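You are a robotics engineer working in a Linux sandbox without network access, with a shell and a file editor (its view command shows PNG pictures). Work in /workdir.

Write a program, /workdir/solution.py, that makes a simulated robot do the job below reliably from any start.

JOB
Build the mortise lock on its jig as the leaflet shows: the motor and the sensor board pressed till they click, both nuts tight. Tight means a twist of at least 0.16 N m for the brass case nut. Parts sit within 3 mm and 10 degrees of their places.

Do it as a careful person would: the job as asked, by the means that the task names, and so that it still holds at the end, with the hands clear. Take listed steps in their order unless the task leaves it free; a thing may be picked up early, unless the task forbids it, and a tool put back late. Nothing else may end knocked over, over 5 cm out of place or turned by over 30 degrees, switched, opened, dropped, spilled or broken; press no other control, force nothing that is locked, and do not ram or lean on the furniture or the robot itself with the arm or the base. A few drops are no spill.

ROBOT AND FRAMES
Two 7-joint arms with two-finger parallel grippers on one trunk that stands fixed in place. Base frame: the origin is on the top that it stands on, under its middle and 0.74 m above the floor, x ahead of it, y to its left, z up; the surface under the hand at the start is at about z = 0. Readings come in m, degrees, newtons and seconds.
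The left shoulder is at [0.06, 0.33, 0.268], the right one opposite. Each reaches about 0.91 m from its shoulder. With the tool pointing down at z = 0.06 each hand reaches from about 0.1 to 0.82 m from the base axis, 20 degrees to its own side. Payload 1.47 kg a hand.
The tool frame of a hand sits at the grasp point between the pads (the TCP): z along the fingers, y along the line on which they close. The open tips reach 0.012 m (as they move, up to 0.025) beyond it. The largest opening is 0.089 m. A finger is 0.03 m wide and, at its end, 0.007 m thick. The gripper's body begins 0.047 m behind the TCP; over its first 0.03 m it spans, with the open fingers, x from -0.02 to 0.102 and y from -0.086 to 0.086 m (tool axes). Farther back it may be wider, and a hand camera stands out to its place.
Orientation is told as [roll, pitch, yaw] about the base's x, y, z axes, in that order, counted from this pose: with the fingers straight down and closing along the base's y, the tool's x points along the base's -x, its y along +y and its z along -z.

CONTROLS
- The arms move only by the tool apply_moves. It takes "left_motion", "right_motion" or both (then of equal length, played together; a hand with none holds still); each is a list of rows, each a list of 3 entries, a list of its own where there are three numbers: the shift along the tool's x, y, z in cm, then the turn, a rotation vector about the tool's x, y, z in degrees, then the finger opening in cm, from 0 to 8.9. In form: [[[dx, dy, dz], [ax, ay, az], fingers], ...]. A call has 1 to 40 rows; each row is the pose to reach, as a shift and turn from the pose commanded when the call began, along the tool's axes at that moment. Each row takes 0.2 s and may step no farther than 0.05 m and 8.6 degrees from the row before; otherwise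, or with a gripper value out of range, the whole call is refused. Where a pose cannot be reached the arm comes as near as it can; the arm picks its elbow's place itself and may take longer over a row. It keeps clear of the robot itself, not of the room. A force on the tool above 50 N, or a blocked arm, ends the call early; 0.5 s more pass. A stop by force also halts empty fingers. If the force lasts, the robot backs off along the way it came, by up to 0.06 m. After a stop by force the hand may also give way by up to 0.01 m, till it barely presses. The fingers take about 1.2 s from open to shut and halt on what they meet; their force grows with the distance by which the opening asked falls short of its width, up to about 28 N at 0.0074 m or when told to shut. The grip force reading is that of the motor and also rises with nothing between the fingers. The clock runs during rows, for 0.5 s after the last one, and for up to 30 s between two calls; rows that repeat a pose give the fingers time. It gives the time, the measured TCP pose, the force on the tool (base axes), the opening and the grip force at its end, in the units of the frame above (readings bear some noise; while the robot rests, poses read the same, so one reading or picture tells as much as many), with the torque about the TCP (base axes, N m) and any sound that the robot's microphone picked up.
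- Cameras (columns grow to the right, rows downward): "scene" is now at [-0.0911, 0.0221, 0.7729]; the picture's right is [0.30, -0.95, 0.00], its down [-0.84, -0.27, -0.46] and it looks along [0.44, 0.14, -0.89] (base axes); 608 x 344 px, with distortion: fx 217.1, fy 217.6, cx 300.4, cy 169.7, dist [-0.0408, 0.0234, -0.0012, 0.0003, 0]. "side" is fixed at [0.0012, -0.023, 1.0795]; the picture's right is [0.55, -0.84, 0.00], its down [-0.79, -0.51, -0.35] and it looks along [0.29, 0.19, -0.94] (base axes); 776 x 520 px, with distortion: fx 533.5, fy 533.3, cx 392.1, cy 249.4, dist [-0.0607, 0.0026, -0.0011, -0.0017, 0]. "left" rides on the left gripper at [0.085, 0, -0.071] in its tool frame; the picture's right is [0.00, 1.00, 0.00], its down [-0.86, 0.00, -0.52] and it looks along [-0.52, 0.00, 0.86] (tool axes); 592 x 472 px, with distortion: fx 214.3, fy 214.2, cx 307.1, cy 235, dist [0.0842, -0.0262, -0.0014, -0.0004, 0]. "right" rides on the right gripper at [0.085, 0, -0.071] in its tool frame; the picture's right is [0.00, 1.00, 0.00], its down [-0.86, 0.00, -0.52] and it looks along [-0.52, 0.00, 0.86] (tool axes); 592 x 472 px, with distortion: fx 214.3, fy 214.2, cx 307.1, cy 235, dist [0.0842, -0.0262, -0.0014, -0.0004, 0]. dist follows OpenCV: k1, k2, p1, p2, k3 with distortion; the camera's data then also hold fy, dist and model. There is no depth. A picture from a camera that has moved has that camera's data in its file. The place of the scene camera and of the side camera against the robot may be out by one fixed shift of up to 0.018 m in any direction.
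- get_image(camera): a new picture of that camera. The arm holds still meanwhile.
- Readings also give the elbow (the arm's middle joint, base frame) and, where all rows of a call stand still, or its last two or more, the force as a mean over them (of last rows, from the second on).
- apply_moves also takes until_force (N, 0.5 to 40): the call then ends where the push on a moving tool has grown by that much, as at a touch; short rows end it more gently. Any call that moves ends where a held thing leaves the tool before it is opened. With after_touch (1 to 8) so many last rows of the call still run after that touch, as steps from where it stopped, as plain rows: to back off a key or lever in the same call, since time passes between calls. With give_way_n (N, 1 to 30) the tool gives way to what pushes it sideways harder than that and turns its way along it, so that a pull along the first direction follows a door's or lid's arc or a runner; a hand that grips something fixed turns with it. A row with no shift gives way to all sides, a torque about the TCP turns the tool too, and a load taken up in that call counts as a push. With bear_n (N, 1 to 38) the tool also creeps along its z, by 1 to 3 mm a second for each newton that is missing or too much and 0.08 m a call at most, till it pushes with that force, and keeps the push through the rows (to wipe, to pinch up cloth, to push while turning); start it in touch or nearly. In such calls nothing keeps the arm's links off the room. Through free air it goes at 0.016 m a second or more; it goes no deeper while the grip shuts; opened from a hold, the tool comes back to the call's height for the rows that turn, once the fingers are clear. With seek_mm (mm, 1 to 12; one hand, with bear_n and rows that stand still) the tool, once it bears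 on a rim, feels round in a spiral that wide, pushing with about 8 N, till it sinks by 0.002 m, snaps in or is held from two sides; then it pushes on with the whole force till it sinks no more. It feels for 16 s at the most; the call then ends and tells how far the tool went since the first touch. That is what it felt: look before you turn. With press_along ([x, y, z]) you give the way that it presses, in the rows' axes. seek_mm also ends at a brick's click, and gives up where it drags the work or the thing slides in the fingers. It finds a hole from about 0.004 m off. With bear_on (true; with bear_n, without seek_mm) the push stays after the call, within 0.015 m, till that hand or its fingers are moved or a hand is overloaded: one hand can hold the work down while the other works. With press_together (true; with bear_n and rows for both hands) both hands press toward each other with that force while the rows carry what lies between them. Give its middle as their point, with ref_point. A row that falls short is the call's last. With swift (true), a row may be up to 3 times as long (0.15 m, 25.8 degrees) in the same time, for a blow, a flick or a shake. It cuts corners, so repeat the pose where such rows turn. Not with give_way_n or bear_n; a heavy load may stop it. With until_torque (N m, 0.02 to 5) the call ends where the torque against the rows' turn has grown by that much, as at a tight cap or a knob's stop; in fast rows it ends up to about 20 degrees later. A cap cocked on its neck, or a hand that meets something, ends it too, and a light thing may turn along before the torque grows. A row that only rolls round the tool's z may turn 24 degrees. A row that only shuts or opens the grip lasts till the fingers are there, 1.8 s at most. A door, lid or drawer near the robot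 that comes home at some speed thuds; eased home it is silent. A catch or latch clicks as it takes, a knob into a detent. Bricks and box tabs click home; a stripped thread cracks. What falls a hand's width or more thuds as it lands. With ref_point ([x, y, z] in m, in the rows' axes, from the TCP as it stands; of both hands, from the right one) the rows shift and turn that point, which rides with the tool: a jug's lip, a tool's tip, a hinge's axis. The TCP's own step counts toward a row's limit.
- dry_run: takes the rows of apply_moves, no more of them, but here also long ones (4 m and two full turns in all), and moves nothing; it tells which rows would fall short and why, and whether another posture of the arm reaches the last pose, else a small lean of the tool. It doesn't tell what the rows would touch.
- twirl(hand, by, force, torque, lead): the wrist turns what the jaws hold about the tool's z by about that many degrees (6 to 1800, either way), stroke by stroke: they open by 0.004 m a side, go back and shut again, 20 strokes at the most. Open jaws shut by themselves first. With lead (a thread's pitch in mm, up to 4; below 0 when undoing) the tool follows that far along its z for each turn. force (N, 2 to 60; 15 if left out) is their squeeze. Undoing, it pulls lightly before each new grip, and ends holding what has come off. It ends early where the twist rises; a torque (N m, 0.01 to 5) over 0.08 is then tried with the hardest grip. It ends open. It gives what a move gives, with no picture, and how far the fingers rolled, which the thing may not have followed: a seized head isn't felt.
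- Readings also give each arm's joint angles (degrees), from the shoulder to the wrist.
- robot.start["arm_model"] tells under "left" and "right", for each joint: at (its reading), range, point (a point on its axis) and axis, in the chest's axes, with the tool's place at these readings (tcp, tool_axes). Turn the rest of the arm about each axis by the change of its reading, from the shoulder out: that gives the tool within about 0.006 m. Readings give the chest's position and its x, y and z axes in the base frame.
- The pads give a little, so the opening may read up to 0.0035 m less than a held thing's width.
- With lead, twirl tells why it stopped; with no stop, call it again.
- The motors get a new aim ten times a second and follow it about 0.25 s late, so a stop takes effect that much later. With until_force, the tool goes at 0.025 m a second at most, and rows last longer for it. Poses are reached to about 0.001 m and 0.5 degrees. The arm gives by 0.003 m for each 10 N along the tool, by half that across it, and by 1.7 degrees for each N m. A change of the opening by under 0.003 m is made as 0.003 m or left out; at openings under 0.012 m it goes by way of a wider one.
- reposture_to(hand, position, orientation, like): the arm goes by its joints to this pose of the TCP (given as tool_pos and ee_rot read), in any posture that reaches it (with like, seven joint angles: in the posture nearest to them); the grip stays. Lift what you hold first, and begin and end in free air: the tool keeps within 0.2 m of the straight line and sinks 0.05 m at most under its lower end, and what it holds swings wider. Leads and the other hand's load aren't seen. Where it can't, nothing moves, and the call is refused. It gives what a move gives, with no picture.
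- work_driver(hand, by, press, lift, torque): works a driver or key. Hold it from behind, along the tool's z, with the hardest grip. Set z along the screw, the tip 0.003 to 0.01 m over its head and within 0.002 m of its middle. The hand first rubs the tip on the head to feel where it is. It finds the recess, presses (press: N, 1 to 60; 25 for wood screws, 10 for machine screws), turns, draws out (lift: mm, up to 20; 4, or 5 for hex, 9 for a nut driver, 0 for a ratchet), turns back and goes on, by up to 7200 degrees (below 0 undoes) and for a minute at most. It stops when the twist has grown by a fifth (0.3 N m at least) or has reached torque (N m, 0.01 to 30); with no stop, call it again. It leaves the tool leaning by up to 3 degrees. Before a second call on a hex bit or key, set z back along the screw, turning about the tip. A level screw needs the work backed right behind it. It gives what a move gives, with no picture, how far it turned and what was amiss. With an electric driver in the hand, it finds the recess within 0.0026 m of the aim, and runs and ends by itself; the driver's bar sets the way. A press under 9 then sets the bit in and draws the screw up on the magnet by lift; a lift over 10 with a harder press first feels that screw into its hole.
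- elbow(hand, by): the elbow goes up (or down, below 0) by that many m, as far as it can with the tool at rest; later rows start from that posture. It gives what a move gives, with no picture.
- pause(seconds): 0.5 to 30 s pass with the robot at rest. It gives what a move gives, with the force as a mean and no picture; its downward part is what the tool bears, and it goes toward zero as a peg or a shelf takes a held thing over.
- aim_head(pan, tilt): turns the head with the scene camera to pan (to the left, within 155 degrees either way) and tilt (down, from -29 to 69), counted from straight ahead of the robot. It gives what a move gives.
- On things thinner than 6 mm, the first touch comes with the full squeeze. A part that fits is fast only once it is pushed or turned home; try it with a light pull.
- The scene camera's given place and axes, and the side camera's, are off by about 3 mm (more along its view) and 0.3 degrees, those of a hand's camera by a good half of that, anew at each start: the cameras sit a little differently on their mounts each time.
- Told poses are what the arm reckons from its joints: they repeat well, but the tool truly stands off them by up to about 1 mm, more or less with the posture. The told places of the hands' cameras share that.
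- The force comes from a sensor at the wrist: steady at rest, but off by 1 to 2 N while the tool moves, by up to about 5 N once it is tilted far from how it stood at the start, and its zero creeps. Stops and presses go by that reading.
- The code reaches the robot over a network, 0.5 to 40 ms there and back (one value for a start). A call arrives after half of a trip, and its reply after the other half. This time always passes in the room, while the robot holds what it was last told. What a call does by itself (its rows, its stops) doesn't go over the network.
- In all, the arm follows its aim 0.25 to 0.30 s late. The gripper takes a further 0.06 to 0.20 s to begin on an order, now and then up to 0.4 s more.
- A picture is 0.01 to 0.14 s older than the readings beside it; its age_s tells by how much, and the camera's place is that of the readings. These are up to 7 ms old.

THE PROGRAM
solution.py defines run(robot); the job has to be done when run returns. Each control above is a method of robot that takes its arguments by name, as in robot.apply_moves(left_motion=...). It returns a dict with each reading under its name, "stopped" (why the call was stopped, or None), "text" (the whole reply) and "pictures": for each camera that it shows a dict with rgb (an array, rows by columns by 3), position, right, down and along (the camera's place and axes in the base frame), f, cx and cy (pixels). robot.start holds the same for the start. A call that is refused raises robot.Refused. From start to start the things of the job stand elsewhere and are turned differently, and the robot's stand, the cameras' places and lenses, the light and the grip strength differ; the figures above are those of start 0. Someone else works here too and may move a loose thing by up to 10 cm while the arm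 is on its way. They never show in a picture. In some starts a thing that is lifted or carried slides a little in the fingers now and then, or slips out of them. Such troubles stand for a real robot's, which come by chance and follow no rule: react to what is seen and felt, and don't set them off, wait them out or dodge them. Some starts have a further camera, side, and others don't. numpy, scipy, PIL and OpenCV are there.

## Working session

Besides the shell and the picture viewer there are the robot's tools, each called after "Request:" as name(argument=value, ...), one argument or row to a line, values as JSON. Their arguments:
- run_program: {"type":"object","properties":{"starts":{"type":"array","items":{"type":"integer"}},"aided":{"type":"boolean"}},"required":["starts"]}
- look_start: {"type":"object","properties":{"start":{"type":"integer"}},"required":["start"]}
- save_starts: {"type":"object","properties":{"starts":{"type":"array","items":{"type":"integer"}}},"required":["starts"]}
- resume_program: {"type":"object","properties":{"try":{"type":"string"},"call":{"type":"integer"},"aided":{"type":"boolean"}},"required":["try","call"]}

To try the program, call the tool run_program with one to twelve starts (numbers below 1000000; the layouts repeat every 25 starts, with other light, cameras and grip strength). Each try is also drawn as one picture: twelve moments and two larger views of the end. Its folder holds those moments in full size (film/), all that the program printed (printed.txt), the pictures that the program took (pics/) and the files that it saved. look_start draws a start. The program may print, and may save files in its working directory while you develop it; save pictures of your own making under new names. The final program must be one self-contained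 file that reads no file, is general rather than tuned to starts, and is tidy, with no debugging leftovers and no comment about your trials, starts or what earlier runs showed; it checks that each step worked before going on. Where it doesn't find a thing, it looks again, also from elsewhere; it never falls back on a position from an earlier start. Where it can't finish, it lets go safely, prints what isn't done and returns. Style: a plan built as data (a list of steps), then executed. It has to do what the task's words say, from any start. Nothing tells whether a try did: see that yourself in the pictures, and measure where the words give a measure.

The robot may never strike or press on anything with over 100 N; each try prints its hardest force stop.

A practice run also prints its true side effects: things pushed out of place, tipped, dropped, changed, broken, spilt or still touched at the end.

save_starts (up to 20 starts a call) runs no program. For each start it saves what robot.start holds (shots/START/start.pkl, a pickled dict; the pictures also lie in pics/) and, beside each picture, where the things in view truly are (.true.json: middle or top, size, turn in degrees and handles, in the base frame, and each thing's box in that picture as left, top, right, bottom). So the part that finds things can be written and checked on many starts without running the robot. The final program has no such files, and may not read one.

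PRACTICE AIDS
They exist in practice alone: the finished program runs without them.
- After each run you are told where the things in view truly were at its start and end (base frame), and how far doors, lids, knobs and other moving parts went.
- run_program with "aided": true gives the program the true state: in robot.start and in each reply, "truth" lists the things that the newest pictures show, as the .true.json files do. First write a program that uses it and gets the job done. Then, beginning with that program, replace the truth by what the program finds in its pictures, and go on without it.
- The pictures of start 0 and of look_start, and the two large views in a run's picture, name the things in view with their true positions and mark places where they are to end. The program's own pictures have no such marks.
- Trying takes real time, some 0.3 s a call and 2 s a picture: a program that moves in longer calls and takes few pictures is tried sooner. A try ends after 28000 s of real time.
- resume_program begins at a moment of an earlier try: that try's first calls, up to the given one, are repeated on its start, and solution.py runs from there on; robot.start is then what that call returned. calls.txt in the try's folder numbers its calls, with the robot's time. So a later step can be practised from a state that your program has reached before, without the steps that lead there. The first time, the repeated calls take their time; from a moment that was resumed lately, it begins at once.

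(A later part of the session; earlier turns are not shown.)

```bash
cd /workdir; cat runs/004_start0/printed.txt | cut -c1-900
```

```text
rep [-49.2 -37.4   0.  137.8   0.   79.6  40.8] [-48.2 -37.5  -0.7 137.9  -0.4  79.6  41.3] [-0.4 -0.1  0.4] [0.1, 0.0, -90.0] dt 3.0 None
rep [ 45.  -19.2   0.  149.9   0.   49.2  45. ] [ 42.4 -19.2   2.7 150.    0.8  49.1  44.5] [ 0.   0.  -0.1] [0.1, 0.3, 180.0] dt 7.4 None
open 8.9 0.0887 0.1 0.7999999999999989
open 7 0.07 0.1 1.1000000000000014
open 5.5 0.0548 0.2 1.1999999999999993
open 4.5 0.0447 0.1 1.1999999999999993
open 3.5 0.0348 0.0 0.9000000000000004
open 2.5 0.0248 0.0 1.0
open 1.8 0.018 0.1 1.200000000000001
open 1.3 0.0127 0.1 0.8999999999999986
open 0.8 0.008 0.0 1.0
open 0.4 0.0035 0.1 1.4000000000000021
open 0 0.0 22.6 1.2999999999999972
STOP stopped in row 13 (right hand): the force on the tool changed by as much as was asked; the commanded pose now lies on the row's line, as far along as the tool got err 0.0245 0.2 [ 0.3  -0.09  0.02] [ 41.1   1.8   3.8 156.1  -0.4  22.   45.1]
touch 0 0.0 [ 0.3  -0.09  0.02] [-0.1 -0.1  0.8] stopped in row 13 (right hand): the force on the tool changed by as much as was asked; the commanded pose now lies on the row's line, as far along as the tool got
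t: 25.0
left_tool_pos: [0.2499, 0.5499, 0.3005]
left_ee_rot: [0.0, 0.1, -89.9]
left_ft_force: [0.3, -0.1, -0.1]
left_moment: [0.01, 0.03, 0.0]
left_opening: 0.0887
left_grip_force: 0.0
left_joint angles: [-48.2, -37.5, -0.7, 137.8, -0.4, 79.6, 41.4]
left_elbow: [-0.032, 0.2289, 0.5322]
right_tool_pos: [0.3, -0.0905, 0.0245]
right_ee_rot: [-0.1, 0.1, -179.9]
right_ft_force: [-0.1, -0.1, 0.8]
right_moment: [0.02, 0.01, 0.0]
right_opening: 0.0
right_grip_force: 22.6
right_joint angles: [41.1, 1.8, 3.8, 156.1, -0.4, 22.0, 45.1]
right_elbow: [0.104, -0.2871, 0.5591]
right joints allow a turn about the tool's z of: [130.0, -220.0]
chest position: [0.0001, -0.0, 0.268]
chest axes: [[1.0, 0.0, 0.0], [0.0, 1.0, 0.0], [0.0, 0.0, 1.0]]
head pan, tilt: [17.7, 62.4]
stopped in row 13 (right hand): the force on the tool changed by as much as was asked; the commanded pose now lies on the row's line, as far along as the tool got
   still [300.  -90.5  24.5] [-0.1 -0.1  0.7]
   still [300.  -90.5  24.5] [ 0.  -0.1  0.7]
   push [300.  -90.5  24. ] [300.  -90.5  24.5] [ 0.  -0.1  0.7] 0.0
   push [300.  -90.5  23.5] [300.  -90.5  24.5] [-0.6 -0.8  3.4] 0.0
   push [300.  -90.5  23. ] [300.  -90.5  24.5] [-0.7 -0.9  3.4] 0.0
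   push [300.  -90.5  22.5] [300.  -90.5  24.5] [-1.5 -1.7  6.3] 0.0
   up [300.  -90.5  42.5] [299.9 -89.9  42.4] [-0.1 -0.3  0.3]
STOP stopped in row 12 (right hand): the force on the tool changed by as much as was asked; the commanded pose now lies on the row's line, as far along as the tool got err 0.0254 0.1 [ 0.3  -0.09  0.03] [ 40.9   1.7   4.  155.8  -0.3  22.5  45.1]
touch 1.3 0.0127 [ 0.3  -0.09  0.03] [-0.2 -0.2  0.6] stopped in row 12 (right hand): the force on the tool changed by as much as was asked; the commanded pose now lies on the row's line, as far along as the tool got
   still [299.8 -89.9  25.4] [ 0.  -0.1  0.3]
   still [299.8 -89.9  25.4] [-0.1 -0.2  0.1]
   push [299.8 -89.9  24.9] [299.8 -89.9  25.4] [-0.1 -0.2  0.3] 0.0127
   push [299.8 -89.9  24.4] [299.8 -89.9  25.4] [-1.  -0.8  3. ] 0.0127
   push [299.8 -89.9  23.9] [299.8 -89.9  25.4] [-1.  -0.7  3.1] 0.0127
   push [299.8 -89.9  23.4] [299.8 -89.9  25.4] [-1.9 -1.8  6.1] 0.0127
   up [299.8 -89.9  43.4] [299.8 -89.4  42.9] [-0.1 -0.3  0.4]
STOP stopped in row 12 (right hand): the force on the tool changed by as much as was asked; the commanded pose now lies on the row's line, as far along as the tool got err 0.0254 0.0 [ 0.3  -0.09  0.03] [ 40.6   1.8   4.3 155.8  -0.3  22.4  45.1]
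touch 2.5 0.0248 [ 0.3  -0.09  0.03] [ 0.2 -0.4  0.8] stopped in row 12 (right hand): the force on the tool changed by as much as was asked; the commanded pose now lies on the row's line, as far along as the tool got
   still [300.4 -89.9  25.4] [ 0.1 -0.4  0.6]
   still [300.4 -89.9  25.4] [ 0.  -0.3  0.6]
   push [300.4 -89.9  24.9] [300.4 -89.9  25.4] [ 0.  -0.4  0.6] 0.0248
   push [300.4 -89.9  24.4] [300.4 -89.9  25.4] [-0.8 -1.   3.3] 0.0248
   push [300.4 -89.9  23.9] [300.4 -89.9  25.4] [-0.8 -1.   3.3] 0.0248
   push [300.4 -89.9  23.4] [300.4 -89.9  25.4] [-1.6 -2.   6.1] 0.0248
   up [300.4 -89.9  43.4] [300.1 -90.1  42.9] [0.  0.  0.2]
STOP stopped in row 13 (right hand): the force on the tool changed by as much as was asked; the commanded pose now lies on the row's line, as far along as the tool got err 0.0238 0.0 [ 0.3  -0.09  0.02] [ 40.4   2.    4.6 156.   -0.4  22.   45.2]
touch 4.5 0.0447 [ 0.3  -0.09  0.02] [ 0.  -0.2  0.7] stopped in row 13 (right hand): the force on the tool changed by as much as was asked; the commanded pose now lies on the row's line, as far along as the tool got
   still [299.5 -90.   23.8] [-0.1 -0.2  0.5]
   still [299.5 -90.   23.8] [-0.2 -0.4  0.6]
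   push [299.5 -90.   23.3] [299.5 -90.   23.8] [-0.1 -0.3  0.6] 0.0447
   push [299.5 -90.   22.8] [299.5 -90.   23.8] [-0.9 -1.   3.3] 0.0447
   push [299.5 -90.   22.3] [299.5 -90.   23.8] [-0.9 -0.9  3.3] 0.0447
   push [299.5 -90.   21.8] [299.5 -89.9  23.7] [-1.8 -1.7  6. ] 0.0452
   up [299.5 -90.   41.8] [299.4 -90.   41.4] [ 0.1 -0.4  0.3]
STOP stopped in row 18 (right hand): the force on the tool changed by as much as was asked; the commanded pose now lies on the row's line, as far along as the tool got err 0.019 0.0 [ 0.3  -0.09  0.02] [ 40.1   3.2   4.7 155.8  -0.7  21.   45.4]
touch 7 0.07 [ 0.3  -0.09  0.02] [ 0.  -0.1  0.5] stopped in row 18 (right hand): the force on the tool changed by as much as was asked; the commanded pose now lies on the row's line, as far along as the tool got
   still [300.2 -89.7  19. ] [ 0.  -0.2  0.4]
   still [300.2 -89.7  19. ] [-0.1 -0.1  0.4]
   push [300.2 -89.7  18.5] [300.2 -89.7  19. ] [ 0.  -0.1  0.3] 0.07
   push [300.2 -89.7  18. ] [300.2 -89.5  18.9] [-0.8 -0.5  2.9] 0.07
   push [300.2 -89.7  17.5] [300.2 -89.5  18.9] [-0.7 -0.7  2.8] 0.07
   push [300.2 -89.7  17. ] [300.2 -89.4  18.8] [-1.7 -1.5  5.6] 0.0705
   up [300.2 -89.7  37. ] [299.5 -90.1  36.4] [-0.1 -0.4  0.1]
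small [300.2 -89.8  60. ] [ 0.3 -0.1 -0.6] [0.0, 0.0, -179.8]
small [300.4 -89.6  60. ] [-0.1 -0.3 -0.7] [0.0, 0.0, -179.8]
small [300.6 -89.4  60. ] [-0.3 -0.5 -0.6] [0.0, 0.0, -179.8]
small [300.8 -89.2  60. ] [-0.5 -0.7 -0.6] [0.0, 0.0, -179.8]
small [301. -89.  60.] [ 0.5 -0.5 -0.6] [0.0, 0.0, -179.8]
small [301.2 -88.8  60. ] [0.  0.3 0.2] [0.0, 0.0, -179.8]
small [301. -89.  60.] [0.2 0.4 0.1] [0.0, 0.0, -179.8]
small [300.8 -89.2  60. ] [0.4 0.6 0.1] [0.0, 0.0, -179.8]
small [300.6 -89.4  60. ] [-0.3 -0.6  0.1] [0.0, 0.0, -179.8]
small [300.4 -89.6  60. ] [ 0.  -0.2  0.2] [0.0, 0.0, -179.8]
small [300.2 -89.8  60. ] [ 0.2 -0.1  0.1] [0.0, 0.0, -179.8]
small [300. -90.  60.] [0.4 0.1 0.2] [0.0, 0.0, -179.8]
small [301. -89.  60.] [0.3 0.6 0.5] [0.0, 0.0, -179.8]
small [301. -89.  60.] [0.2 0.5 0.4] [0.0, 0.0, -179.8]
small [301. -89.  60.] [0.2 0.5 0.4] [0.0, 0.0, -179.8]
small [300. -90.  60.] [0.4 0.  0.1] [0.0, 0.0, -179.9]
small [300. -90.  60.] [0.3 0.  0. ] [0.0, 0.0, -179.8]
small [300. -90.  60.] [0.4 0.  0. ] [0.0, 0.0, -179.8]
{'stopped': None, 'text': 'right hand would fall short: row 3 (row 3: the arm is stretched; short by 0.283 m and 0.0 degrees; no clear posture reaches the last pose from here)', 'right hand would fall short': 'row 3 (row 3: the arm is stretched; short by 0.283 m and 0.0 degrees; no clear posture reaches the last pose from here)', 'truth': [{'name': 'brass latch bolt', 'centre': [0.507, 0.427, 0.009], 'size': [0.024, 0.062, 0.017], 'yaw': -37.0, 'tilt': 0, 'foot_top_z': [0.0, 0.017]}, {'name': 'red bolt spring', 'centre': [0.443, 0.237, 0.006], 'size': [0.011, 0.026, 0.011], 'yaw': -137.0, 'tilt': 0, 'foot_top_z': [0.0, 0.011]}, {'name': 'bronze follower', 'centre': [0.248, 0.515, 0.01], 'size': [0.052, 0.025, 0.019], 'yaw': -23.0, 'tilt':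 0, 'foot_top_z': [0.0, 0.019]}, {'name': 'steel dead bolt', 'centre': [0.369, 0.696, 0.009], 'size': [0.034, 0.088, 0.018], 'yaw': 105.0, 'tilt': 0, 'f
{'stopped': None, 'text': 'every row is in reach', 'every row is in reach': '', 'truth': [{'name': 'brass latch bolt', 'centre': [0.507, 0.427, 0.009], 'size': [0.024, 0.062, 0.017], 'yaw': -37.0, 'tilt': 0, 'foot_top_z': [0.0, 0.017]}, {'name': 'red bolt spring', 'centre': [0.443, 0.237, 0.006], 'size': [0.011, 0.026, 0.011], 'yaw': -137.0, 'tilt': 0, 'foot_top_z': [0.0, 0.011]}, {'name': 'bronze follower', 'centre': [0.248, 0.515, 0.01], 'size': [0.052, 0.025, 0.019], 'yaw': -23.0, 'tilt': 0, 'foot_top_z': [0.0, 0.019]}, {'name': 'steel dead bolt', 'centre': [0.369, 0.696, 0.009], 'size': [0.034, 0.088, 0.018], 'yaw': 105.0, 'tilt': 0, 'foot_top_z': [0.0, 0.018]}, {'name': 'brass tumbler plate', 'centre': [0.402, 0.358, 0.018], 'size': [0.026, 0.048, 0.004], 'yaw': -80.0, 'tilt': 0, 'foot_top_z': [0.016, 0.02]}, {'name': 'blue tumbler plate', 'centre': [0.393, 0.41, 0.018], 'size': [0.
rep [ 40.4 -20.5   0.  142.2   0.   58.3 -49.6] [ 40.5 -20.5  -0.1 142.1   0.1  58.4 -49.6] [-0.2  0.3  0.5] [-0.1, 0.0, -90.0] dt 2.6 None
rep [ 25.7 -32.7   0.  151.3   0.   61.4 115.7] [ 24.4 -32.6   1.4 151.3   0.6  61.3 115.3] [ 0.1 -0.6 -0.2] [0.1, 0.2, -90.0] dt 100.6 None
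rep [-22.5 -32.5   0.  134.7   0.   77.9 -22.5] [-22.6 -32.4   0.1 134.6   0.   78.  -22.7] [-0.4 -0.6 -0.1] [0.0, -0.2, -179.8] dt 4.0 None
refused it found no way there; nothing moved
STOP None err 0.0368 2.9 [ 0.17 -0.2   0.05] [ 57.3  29.9  22.9 110.  -16.4  43.4 137.4]
STOP None err 0.0359 47.4 [ 0.17 -0.2   0.05] [ 57.2  29.9  22.9 110.  -16.5  43.4 137. ]
STOP None err 0.031 91.9 [ 0.17 -0.2   0.05] [ 57.2  30.   23.  110.  -16.6  43.4 136.5]
STOP None err 0.031 91.9 [ 0.17 -0.2   0.05] [ 57.2  29.9  23.  110.  -16.6  43.4 136.5]
STOP None err 0.028 111.4 [ 0.17 -0.2   0.05] [ 57.1  30.   23.1 110.  -16.6  43.4 136.1]
STOP None err 0.0238 136.4 [ 0.17 -0.2   0.05] [ 57.1  30.   23.1 110.  -16.6  43.4 136.1]
STOP None err 0.0242 103.6 [ 0.17 -0.2   0.05] [ 57.1  30.   23.1 110.  -16.6  43.4 136.1]
STOP None err 0.0812 0.0 [ 0.17 -0.2   0.08] [ 56.4  26.9  24.1 109.8 -14.8  46.4 135. ]
rep [-47.7  -2.7   0.  124.8   0.   57.9  42.3] [-36.1  -2.8 -11.3 124.8  -0.7  58.   42.6] [ 0.3 -1.2  0. ] [-0.1, -0.1, -90.3] dt 3.8 None
{'name': 'steel dead bolt', 'centre': [0.369, 0.696, 0.009], 'size': [0.034, 0.088, 0.018], 'yaw': 105.0, 'tilt': 0, 'foot_top_z': [0.0, 0.018]}
rep [-49.8   6.2   0.  121.2   0.   52.6 130.2] [-41.9   6.3  -8.2 121.2   1.3  52.6 129.3] [-0.2  0.  -0.4] [-0.1, -0.1, 0.1] dt 2.5 None
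[{'name': 'steel dead bolt', 'centre': [0.369, 0.696, 0.009], 'size': [0.034, 0.088, 0.018], 'yaw': 105.0, 'tilt': 0, 'foot_top_z': [0.0, 0.018]}]
```

```bash
cd /workdir && ls -la . src runs tmp && cat base.py && cat src/a_geom.py
```

```text
.:
total 72
drwxr-xr-x  8 agent agent 4096 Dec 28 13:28 .
drwxr-xr-x 22 root  root  4096 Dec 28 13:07 ..
-rw-r--r--  1 agent agent 3818 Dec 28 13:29 base.py
-rw-r--r--  1 agent agent 1303 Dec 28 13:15 camlib.py
-rw-r--r--  1 agent agent 3401 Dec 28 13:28 dev.py
-rw-r--r--  1 agent agent 3268 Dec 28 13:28 fitjig.py
-rw-r--r--  1 agent agent 1628 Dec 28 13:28 fitjig2.py
-rw-r--r--  1 agent agent 1170 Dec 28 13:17 leaf.py
-rw-r--r--  1 agent agent  670 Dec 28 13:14 mont.py
drwxr-xr-x  2 agent agent 4096 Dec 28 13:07 pics
drwxr-xr-x  5 agent agent 4096 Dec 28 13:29 runs
drwxr-xr-x 14 agent agent 4096 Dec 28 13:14 shots
-rw-r--r--  1 agent agent 6434 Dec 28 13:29 solution.py
drwxr-xr-x  2 agent agent 4096 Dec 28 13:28 src
drwxr-xr-x  3 agent agent 4096 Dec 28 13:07 start0
drwxr-xr-x  2 agent agent 4096 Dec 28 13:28 tmp
-rw-r--r--  1 agent agent  796 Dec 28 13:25 view.py

runs:
total 20
drwxr-xr-x 5 agent agent 4096 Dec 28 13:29 .
drwxr-xr-x 8 agent agent 4096 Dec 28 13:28 ..
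drwxr-xr-x 4 agent agent 4096 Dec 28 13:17 002_start0
drwxr-xr-x 4 agent agent 4096 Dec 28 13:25 003_start0
drwxr-xr-x 4 agent agent 4096 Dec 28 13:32 004_start0

src:
total 24
drwxr-xr-x 2 agent agent 4096 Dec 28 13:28 .
drwxr-xr-x 8 agent agent 4096 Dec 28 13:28 ..
-rw-r--r-- 1 agent agent 4535 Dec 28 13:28 a_geom.py
-rw-r--r-- 1 agent agent 7619 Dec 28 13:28 b_edges.py

tmp:
total 6708
drwxr-xr-x 2 agent agent    4096 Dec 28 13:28 .
drwxr-xr-x 8 agent agent    4096 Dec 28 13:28 ..
-rw-r--r-- 1 agent agent    6303 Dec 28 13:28 jig.pkl
-rw-r--r-- 1 agent agent    6409 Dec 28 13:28 jig2.pkl
-rw-r--r-- 1 agent agent 2277903 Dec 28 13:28 m.png
-rw-r--r-- 1 agent agent 2536031 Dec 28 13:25 m2.png
-rw-r--r-- 1 agent agent 1732652 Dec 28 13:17 m3.png
-rw-r--r-- 1 agent agent  279552 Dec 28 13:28 mask.npy
-rw-r--r-- 1 agent agent    2364 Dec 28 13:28 mask.png
import numpy as np, pickle, time
from scipy.spatial.transform import Rotation as Rot
R0=np.diag([-1.,1,-1])
def RR(roll,pitch,yaw): return Rot.from_euler('xyz',[roll,pitch,yaw],degrees=True).as_matrix()@R0
LOG=[]
class Arm:
    def __init__(s,robot,side):
        s.r=robot;s.side=side;s.base=np.array([0.06,0.33 if side=='left' else -0.33]);s.take(robot.start);s.sync();s.open=8.9
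    def take(s,d):
        s.d=d
        s.mp=np.array(d[s.side+'_tool_pos']);s.mR=RR(*d[s.side+'_ee_rot']);s.q=np.array(d[s.side+'_joint angles'])
        s.F=np.array(d[s.side+'_ft_force']); s.w=d[s.side+'_opening']
        return d
    def az(s,p): return np.degrees(np.arctan2(p[1]-s.base[1],p[0]-s.base[0]))
    def sync(s):
        s.p=s.mp.copy();s.R=s.mR.copy()
        y=s.d[s.side+'_ee_rot'][2]
        g=s.az(s.p)-180+(s.q[6] if s.side=='left' else -s.q[6])
        s.yaw=y+360*round((g-y)/360)
    def unwrap(s,p,yaw):
        a=s.az(p); return a-360+(yaw-a)%360
    def ok(s,p,yaw,m=14):
        return m<(yaw-s.az(p))%360<360-m
    def rows(s,poses,hold=0,**kw):
        while poses:
            part,poses=poses[:40-hold],poses[40-hold:]
            rows=[[(s.R.T@(p-s.p)*100).tolist(),Rot.from_matrix(s.R.T@R).as_rotvec(degrees=True).tolist(),s.open] for p,R in part]
            if not poses: rows+=[rows[-1]]*hold
            d=s.take(s.r.apply_moves(**{s.side+'_motion':rows},**kw))
            s.p,s.R=part[-1]
            err=np.linalg.norm(s.mp-s.p);ae=np.degrees(Rot.from_matrix(s.R.T@s.mR).magnitude())
            if d['stopped'] or err>0.004 or ae>2:
                print('STOP',d['stopped'],'err',round(err,4),round(ae,1),s.mp,s.q);s.sync();return False
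        return True
    def go(s,p=None,yaw=None,open=None,step=0.04,astep=8.3,hold=0,tilt=(0,0),**kw):
        p=s.p if p is None else np.array(p,float);yaw=s.yaw if yaw is None else s.unwrap(p,yaw)
        if open is not None:s.open=open
        t0=np.array(s.d[s.side+'_ee_rot'][:2]); t0[abs(t0)<1]=0
        r0,r1=np.linalg.norm(s.p[:2]-s.base),np.linalg.norm(p[:2]-s.base);a0,a1=np.radians(s.az(s.p)),np.radians(s.az(p))
        L=np.linalg.norm([r1-r0,max(r0,r1)*(a1-a0),p[2]-s.p[2]])
        n=max(1,int(np.ceil(max(L/step,(abs(yaw-s.yaw)+np.abs(np.array(tilt)-t0).sum())/astep))))
        poses=[]
        for i in range(1,n+1):
            t=i/n;r=r0+(r1-r0)*t;a=a0+(a1-a0)*t
            q=np.r_[s.base+r*np.array([np.cos(a),np.sin(a)]),s.p[2]+(p[2]-s.p[2])*t] if L>0.1 else s.p+(p-s.p)*t
            poses.append((q,RR(*(t0+(np.array(tilt)-t0)*t),s.yaw+(yaw-s.yaw)*t)))
        good=s.rows(poses,hold,**kw)
        if good:s.yaw=yaw
        return good
    def pic(s,tag=''):
        d=s.r.get_image(camera=s.side);c=dict(d['pictures'][s.side])
        c.update(side=s.side,tag=tag,p=s.mp,R=s.mR,cp=s.p,cR=s.R,q=s.q,w=s.w,truth=d.get('truth'))
        LOG.append(c);return c
def save(name='log.pkl'): pickle.dump(LOG,open(name,'wb'))
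def planar(A,p,yaw):
    r=np.linalg.norm(np.array(p[:2])-A.base)-0.076;h=p[2]+0.247-0.268
    l1,l2=np.hypot(0.0525,0.293),np.hypot(0.0775,0.3425);D=np.hypot(r,h)
    a=np.degrees(np.arccos(np.clip((l1*l1+D*D-l2*l2)/(2*l1*D),-1,1)));b=np.degrees(np.arccos(np.clip((l1*l1+l2*l2-D*D)/(2*l1*l2),-1,1)))
    j2=np.degrees(np.arctan2(r,h))-a-10.16;j4=180-(b-22.9)
    s=-1 if A.side=='left' else 1;az=A.az(p)
    return [s*az,j2,0,j4,0,180-j4-j2,-s*(A.unwrap(p,yaw)+180-az)]
def rep(A,p,yaw,tilt=(0,0)):
    t0=A.d['t'];q=planar(A,p,yaw)
    try: d=A.take(A.r.reposture_to(hand=A.side,position=list(map(float,p)),orientation=[*tilt,float(yaw)],like=list(map(float,q))))
    except A.r.Refused as e: print('refused',e);return False
    A.sync();A.p=np.array(p,float);A.R=RR(*tilt,yaw)
    print('rep',np.round(q,1),A.q,np.round((A.mp-p)*1000,1),d[A.side+'_ee_rot'],'dt',round(d['t']-t0,1),d['stopped']);return True
import itertools
from dataclasses import dataclass, field

import cv2
import numpy as np
from scipy import ndimage
from scipy.spatial import ConvexHull
from scipy.spatial.transform import Rotation


# ---------------------------------------------------------------- poses (mm, degrees)

def pose(x=0.0, y=0.0, z=0.0, yaw=0.0):
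    return twist([x, y, z, 0.0, 0.0, yaw])


def twist(v):
    """The pose with shift v[:3] and rotation vector v[3:]."""
    T = np.eye(4)
    T[:3, :3] = cv2.Rodrigues(np.radians(np.array(v[3:6], float)))[0]
    T[:3, 3] = v[:3]
    return T


def untwist(T):
    return np.r_[T[:3, 3], Rotation.from_matrix(T[:3, :3]).as_rotvec(degrees=True)]


def inv(T):
    I = np.eye(4)
    I[:3, :3] = T[:3, :3].T
    I[:3, 3] = -T[:3, :3].T @ T[:3, 3]
    return I


def apply(T, points):
    return np.asarray(points, float) @ T[:3, :3].T + T[:3, 3]


def wrap(angle, period=360.0):
    return (angle + period / 2) % period - period / 2


def yaw_of(T):
    return np.degrees(np.arctan2(T[1, 0], T[0, 0]))


def tilt_of(T):
    return np.degrees(np.arccos(np.clip(T[2, 2], -1, 1)))


norm = np.linalg.norm


# ---------------------------------------------------------------- shapes

def rect(x0, x1, y0, y1):
    return np.array([[x0, y0], [x1, y0], [x1, y1], [x0, y1]], float)


def rounded(x0, x1, y0, y1, r):
    corners = rect(x0 + r, x1 - r, y0 + r, y1 - r)
    arcs = np.radians(180 + 90 * np.arange(4)[:, None] + np.array([0, 22.5, 45, 67.5, 90]))
    return (corners[:, None] + r * np.stack([np.cos(arcs), np.sin(arcs)], -1)).reshape(-1, 2)


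def disc(x, y, r, n=24):
    a = np.arange(n) * 2 * np.pi / n
    return np.array([x, y]) + r * (1 + np.pi ** 2 / (3 * n * n)) * np.c_[np.cos(a), np.sin(a)]


def level(outline, z):
    return np.c_[outline, np.full(len(outline), z)]


def prism(outline, z0, z1):
    return np.r_[level(outline, z0), level(outline, z1)]


def box(x0, x1, y0, y1, z0, z1):
    return prism(rect(x0, x1, y0, y1), z0, z1)


@dataclass
class Piece:
    """A convex solid, or a flat marking or hole (points in order, anticlockwise from above)."""
    points: np.ndarray
    colour: str = ''
    edges: str = 'all'          # which edges show: all, outline, top or none
    shade: int = 0              # -1 darker than what surrounds it, +1 lighter, 0 either
    flat: bool = False


class Shape:
    """A rigid thing made of pieces, with the edges that a camera can see on it."""

    def __init__(self, pieces):
        self.pieces = pieces
        self.points = np.concatenate([p.points for p in pieces])
        self.planes, rows, first = [], [], 0
        for piece in pieces:
            for i, j, n1, n2 in self._rim(piece) if piece.flat else self._hull(piece):
                top = min(piece.points[[i, j], 2]) > piece.points[:, 2].max() - 1e-6
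                if piece.edges == 'none' or (piece.edges == 'top' and not top):
                    continue
                crease = piece.flat or (piece.edges != 'outline' and n1 @ n2 < 0.88)
                rows.append((first + i, first + j, n1, n2, crease, piece.shade, piece.points.mean(0)))
            first += len(piece.points)
        self.i, self.j, self.n1, self.n2, self.crease, self.shade, self.middle = map(np.array, zip(*rows))

    @staticmethod
    def _rim(piece):
        n = len(piece.points)
        up = np.cross(piece.points, np.roll(piece.points, -1, 0)).sum(0)
        return [(i, (i + 1) % n, up / norm(up), up / norm(up)) for i in range(n)]

    def _hull(self, piece):
        hull = ConvexHull(piece.points)
        self.planes.append(np.unique(hull.equations.round(5), axis=0))
        normals, edges = hull.equations[:, :3], []
        for f, (corners, beside) in enumerate(zip(hull.simplices, hull.neighbors)):
            for k, g in enumerate(beside):
                if g > f and normals[f] @ normals[g] < 0.9999:
                    edges.append((*np.delete(corners, k), normals[f], normals[g]))
        return edges

    def hides(self, eye, points):
        """Which points lie behind one of the solids, seen from the eye."""
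        rays = points - eye
        reach = 1 - 0.15 / norm(rays, axis=1)
        hidden = np.zeros(len(points), bool)
        for planes in self.planes:
            rate = rays @ planes[:, :3].T
            rate[np.abs(rate) < 1e-9] = 1e-9
            at = -(planes[:, :3] @ eye + planes[:, 3] + 0.08) / rate
            enter = np.where(rate < 0, at, 0).max(1)
            hidden |= enter < np.minimum(np.where(rate > 0, at, 1).min(1), reach)
        return hidden
```

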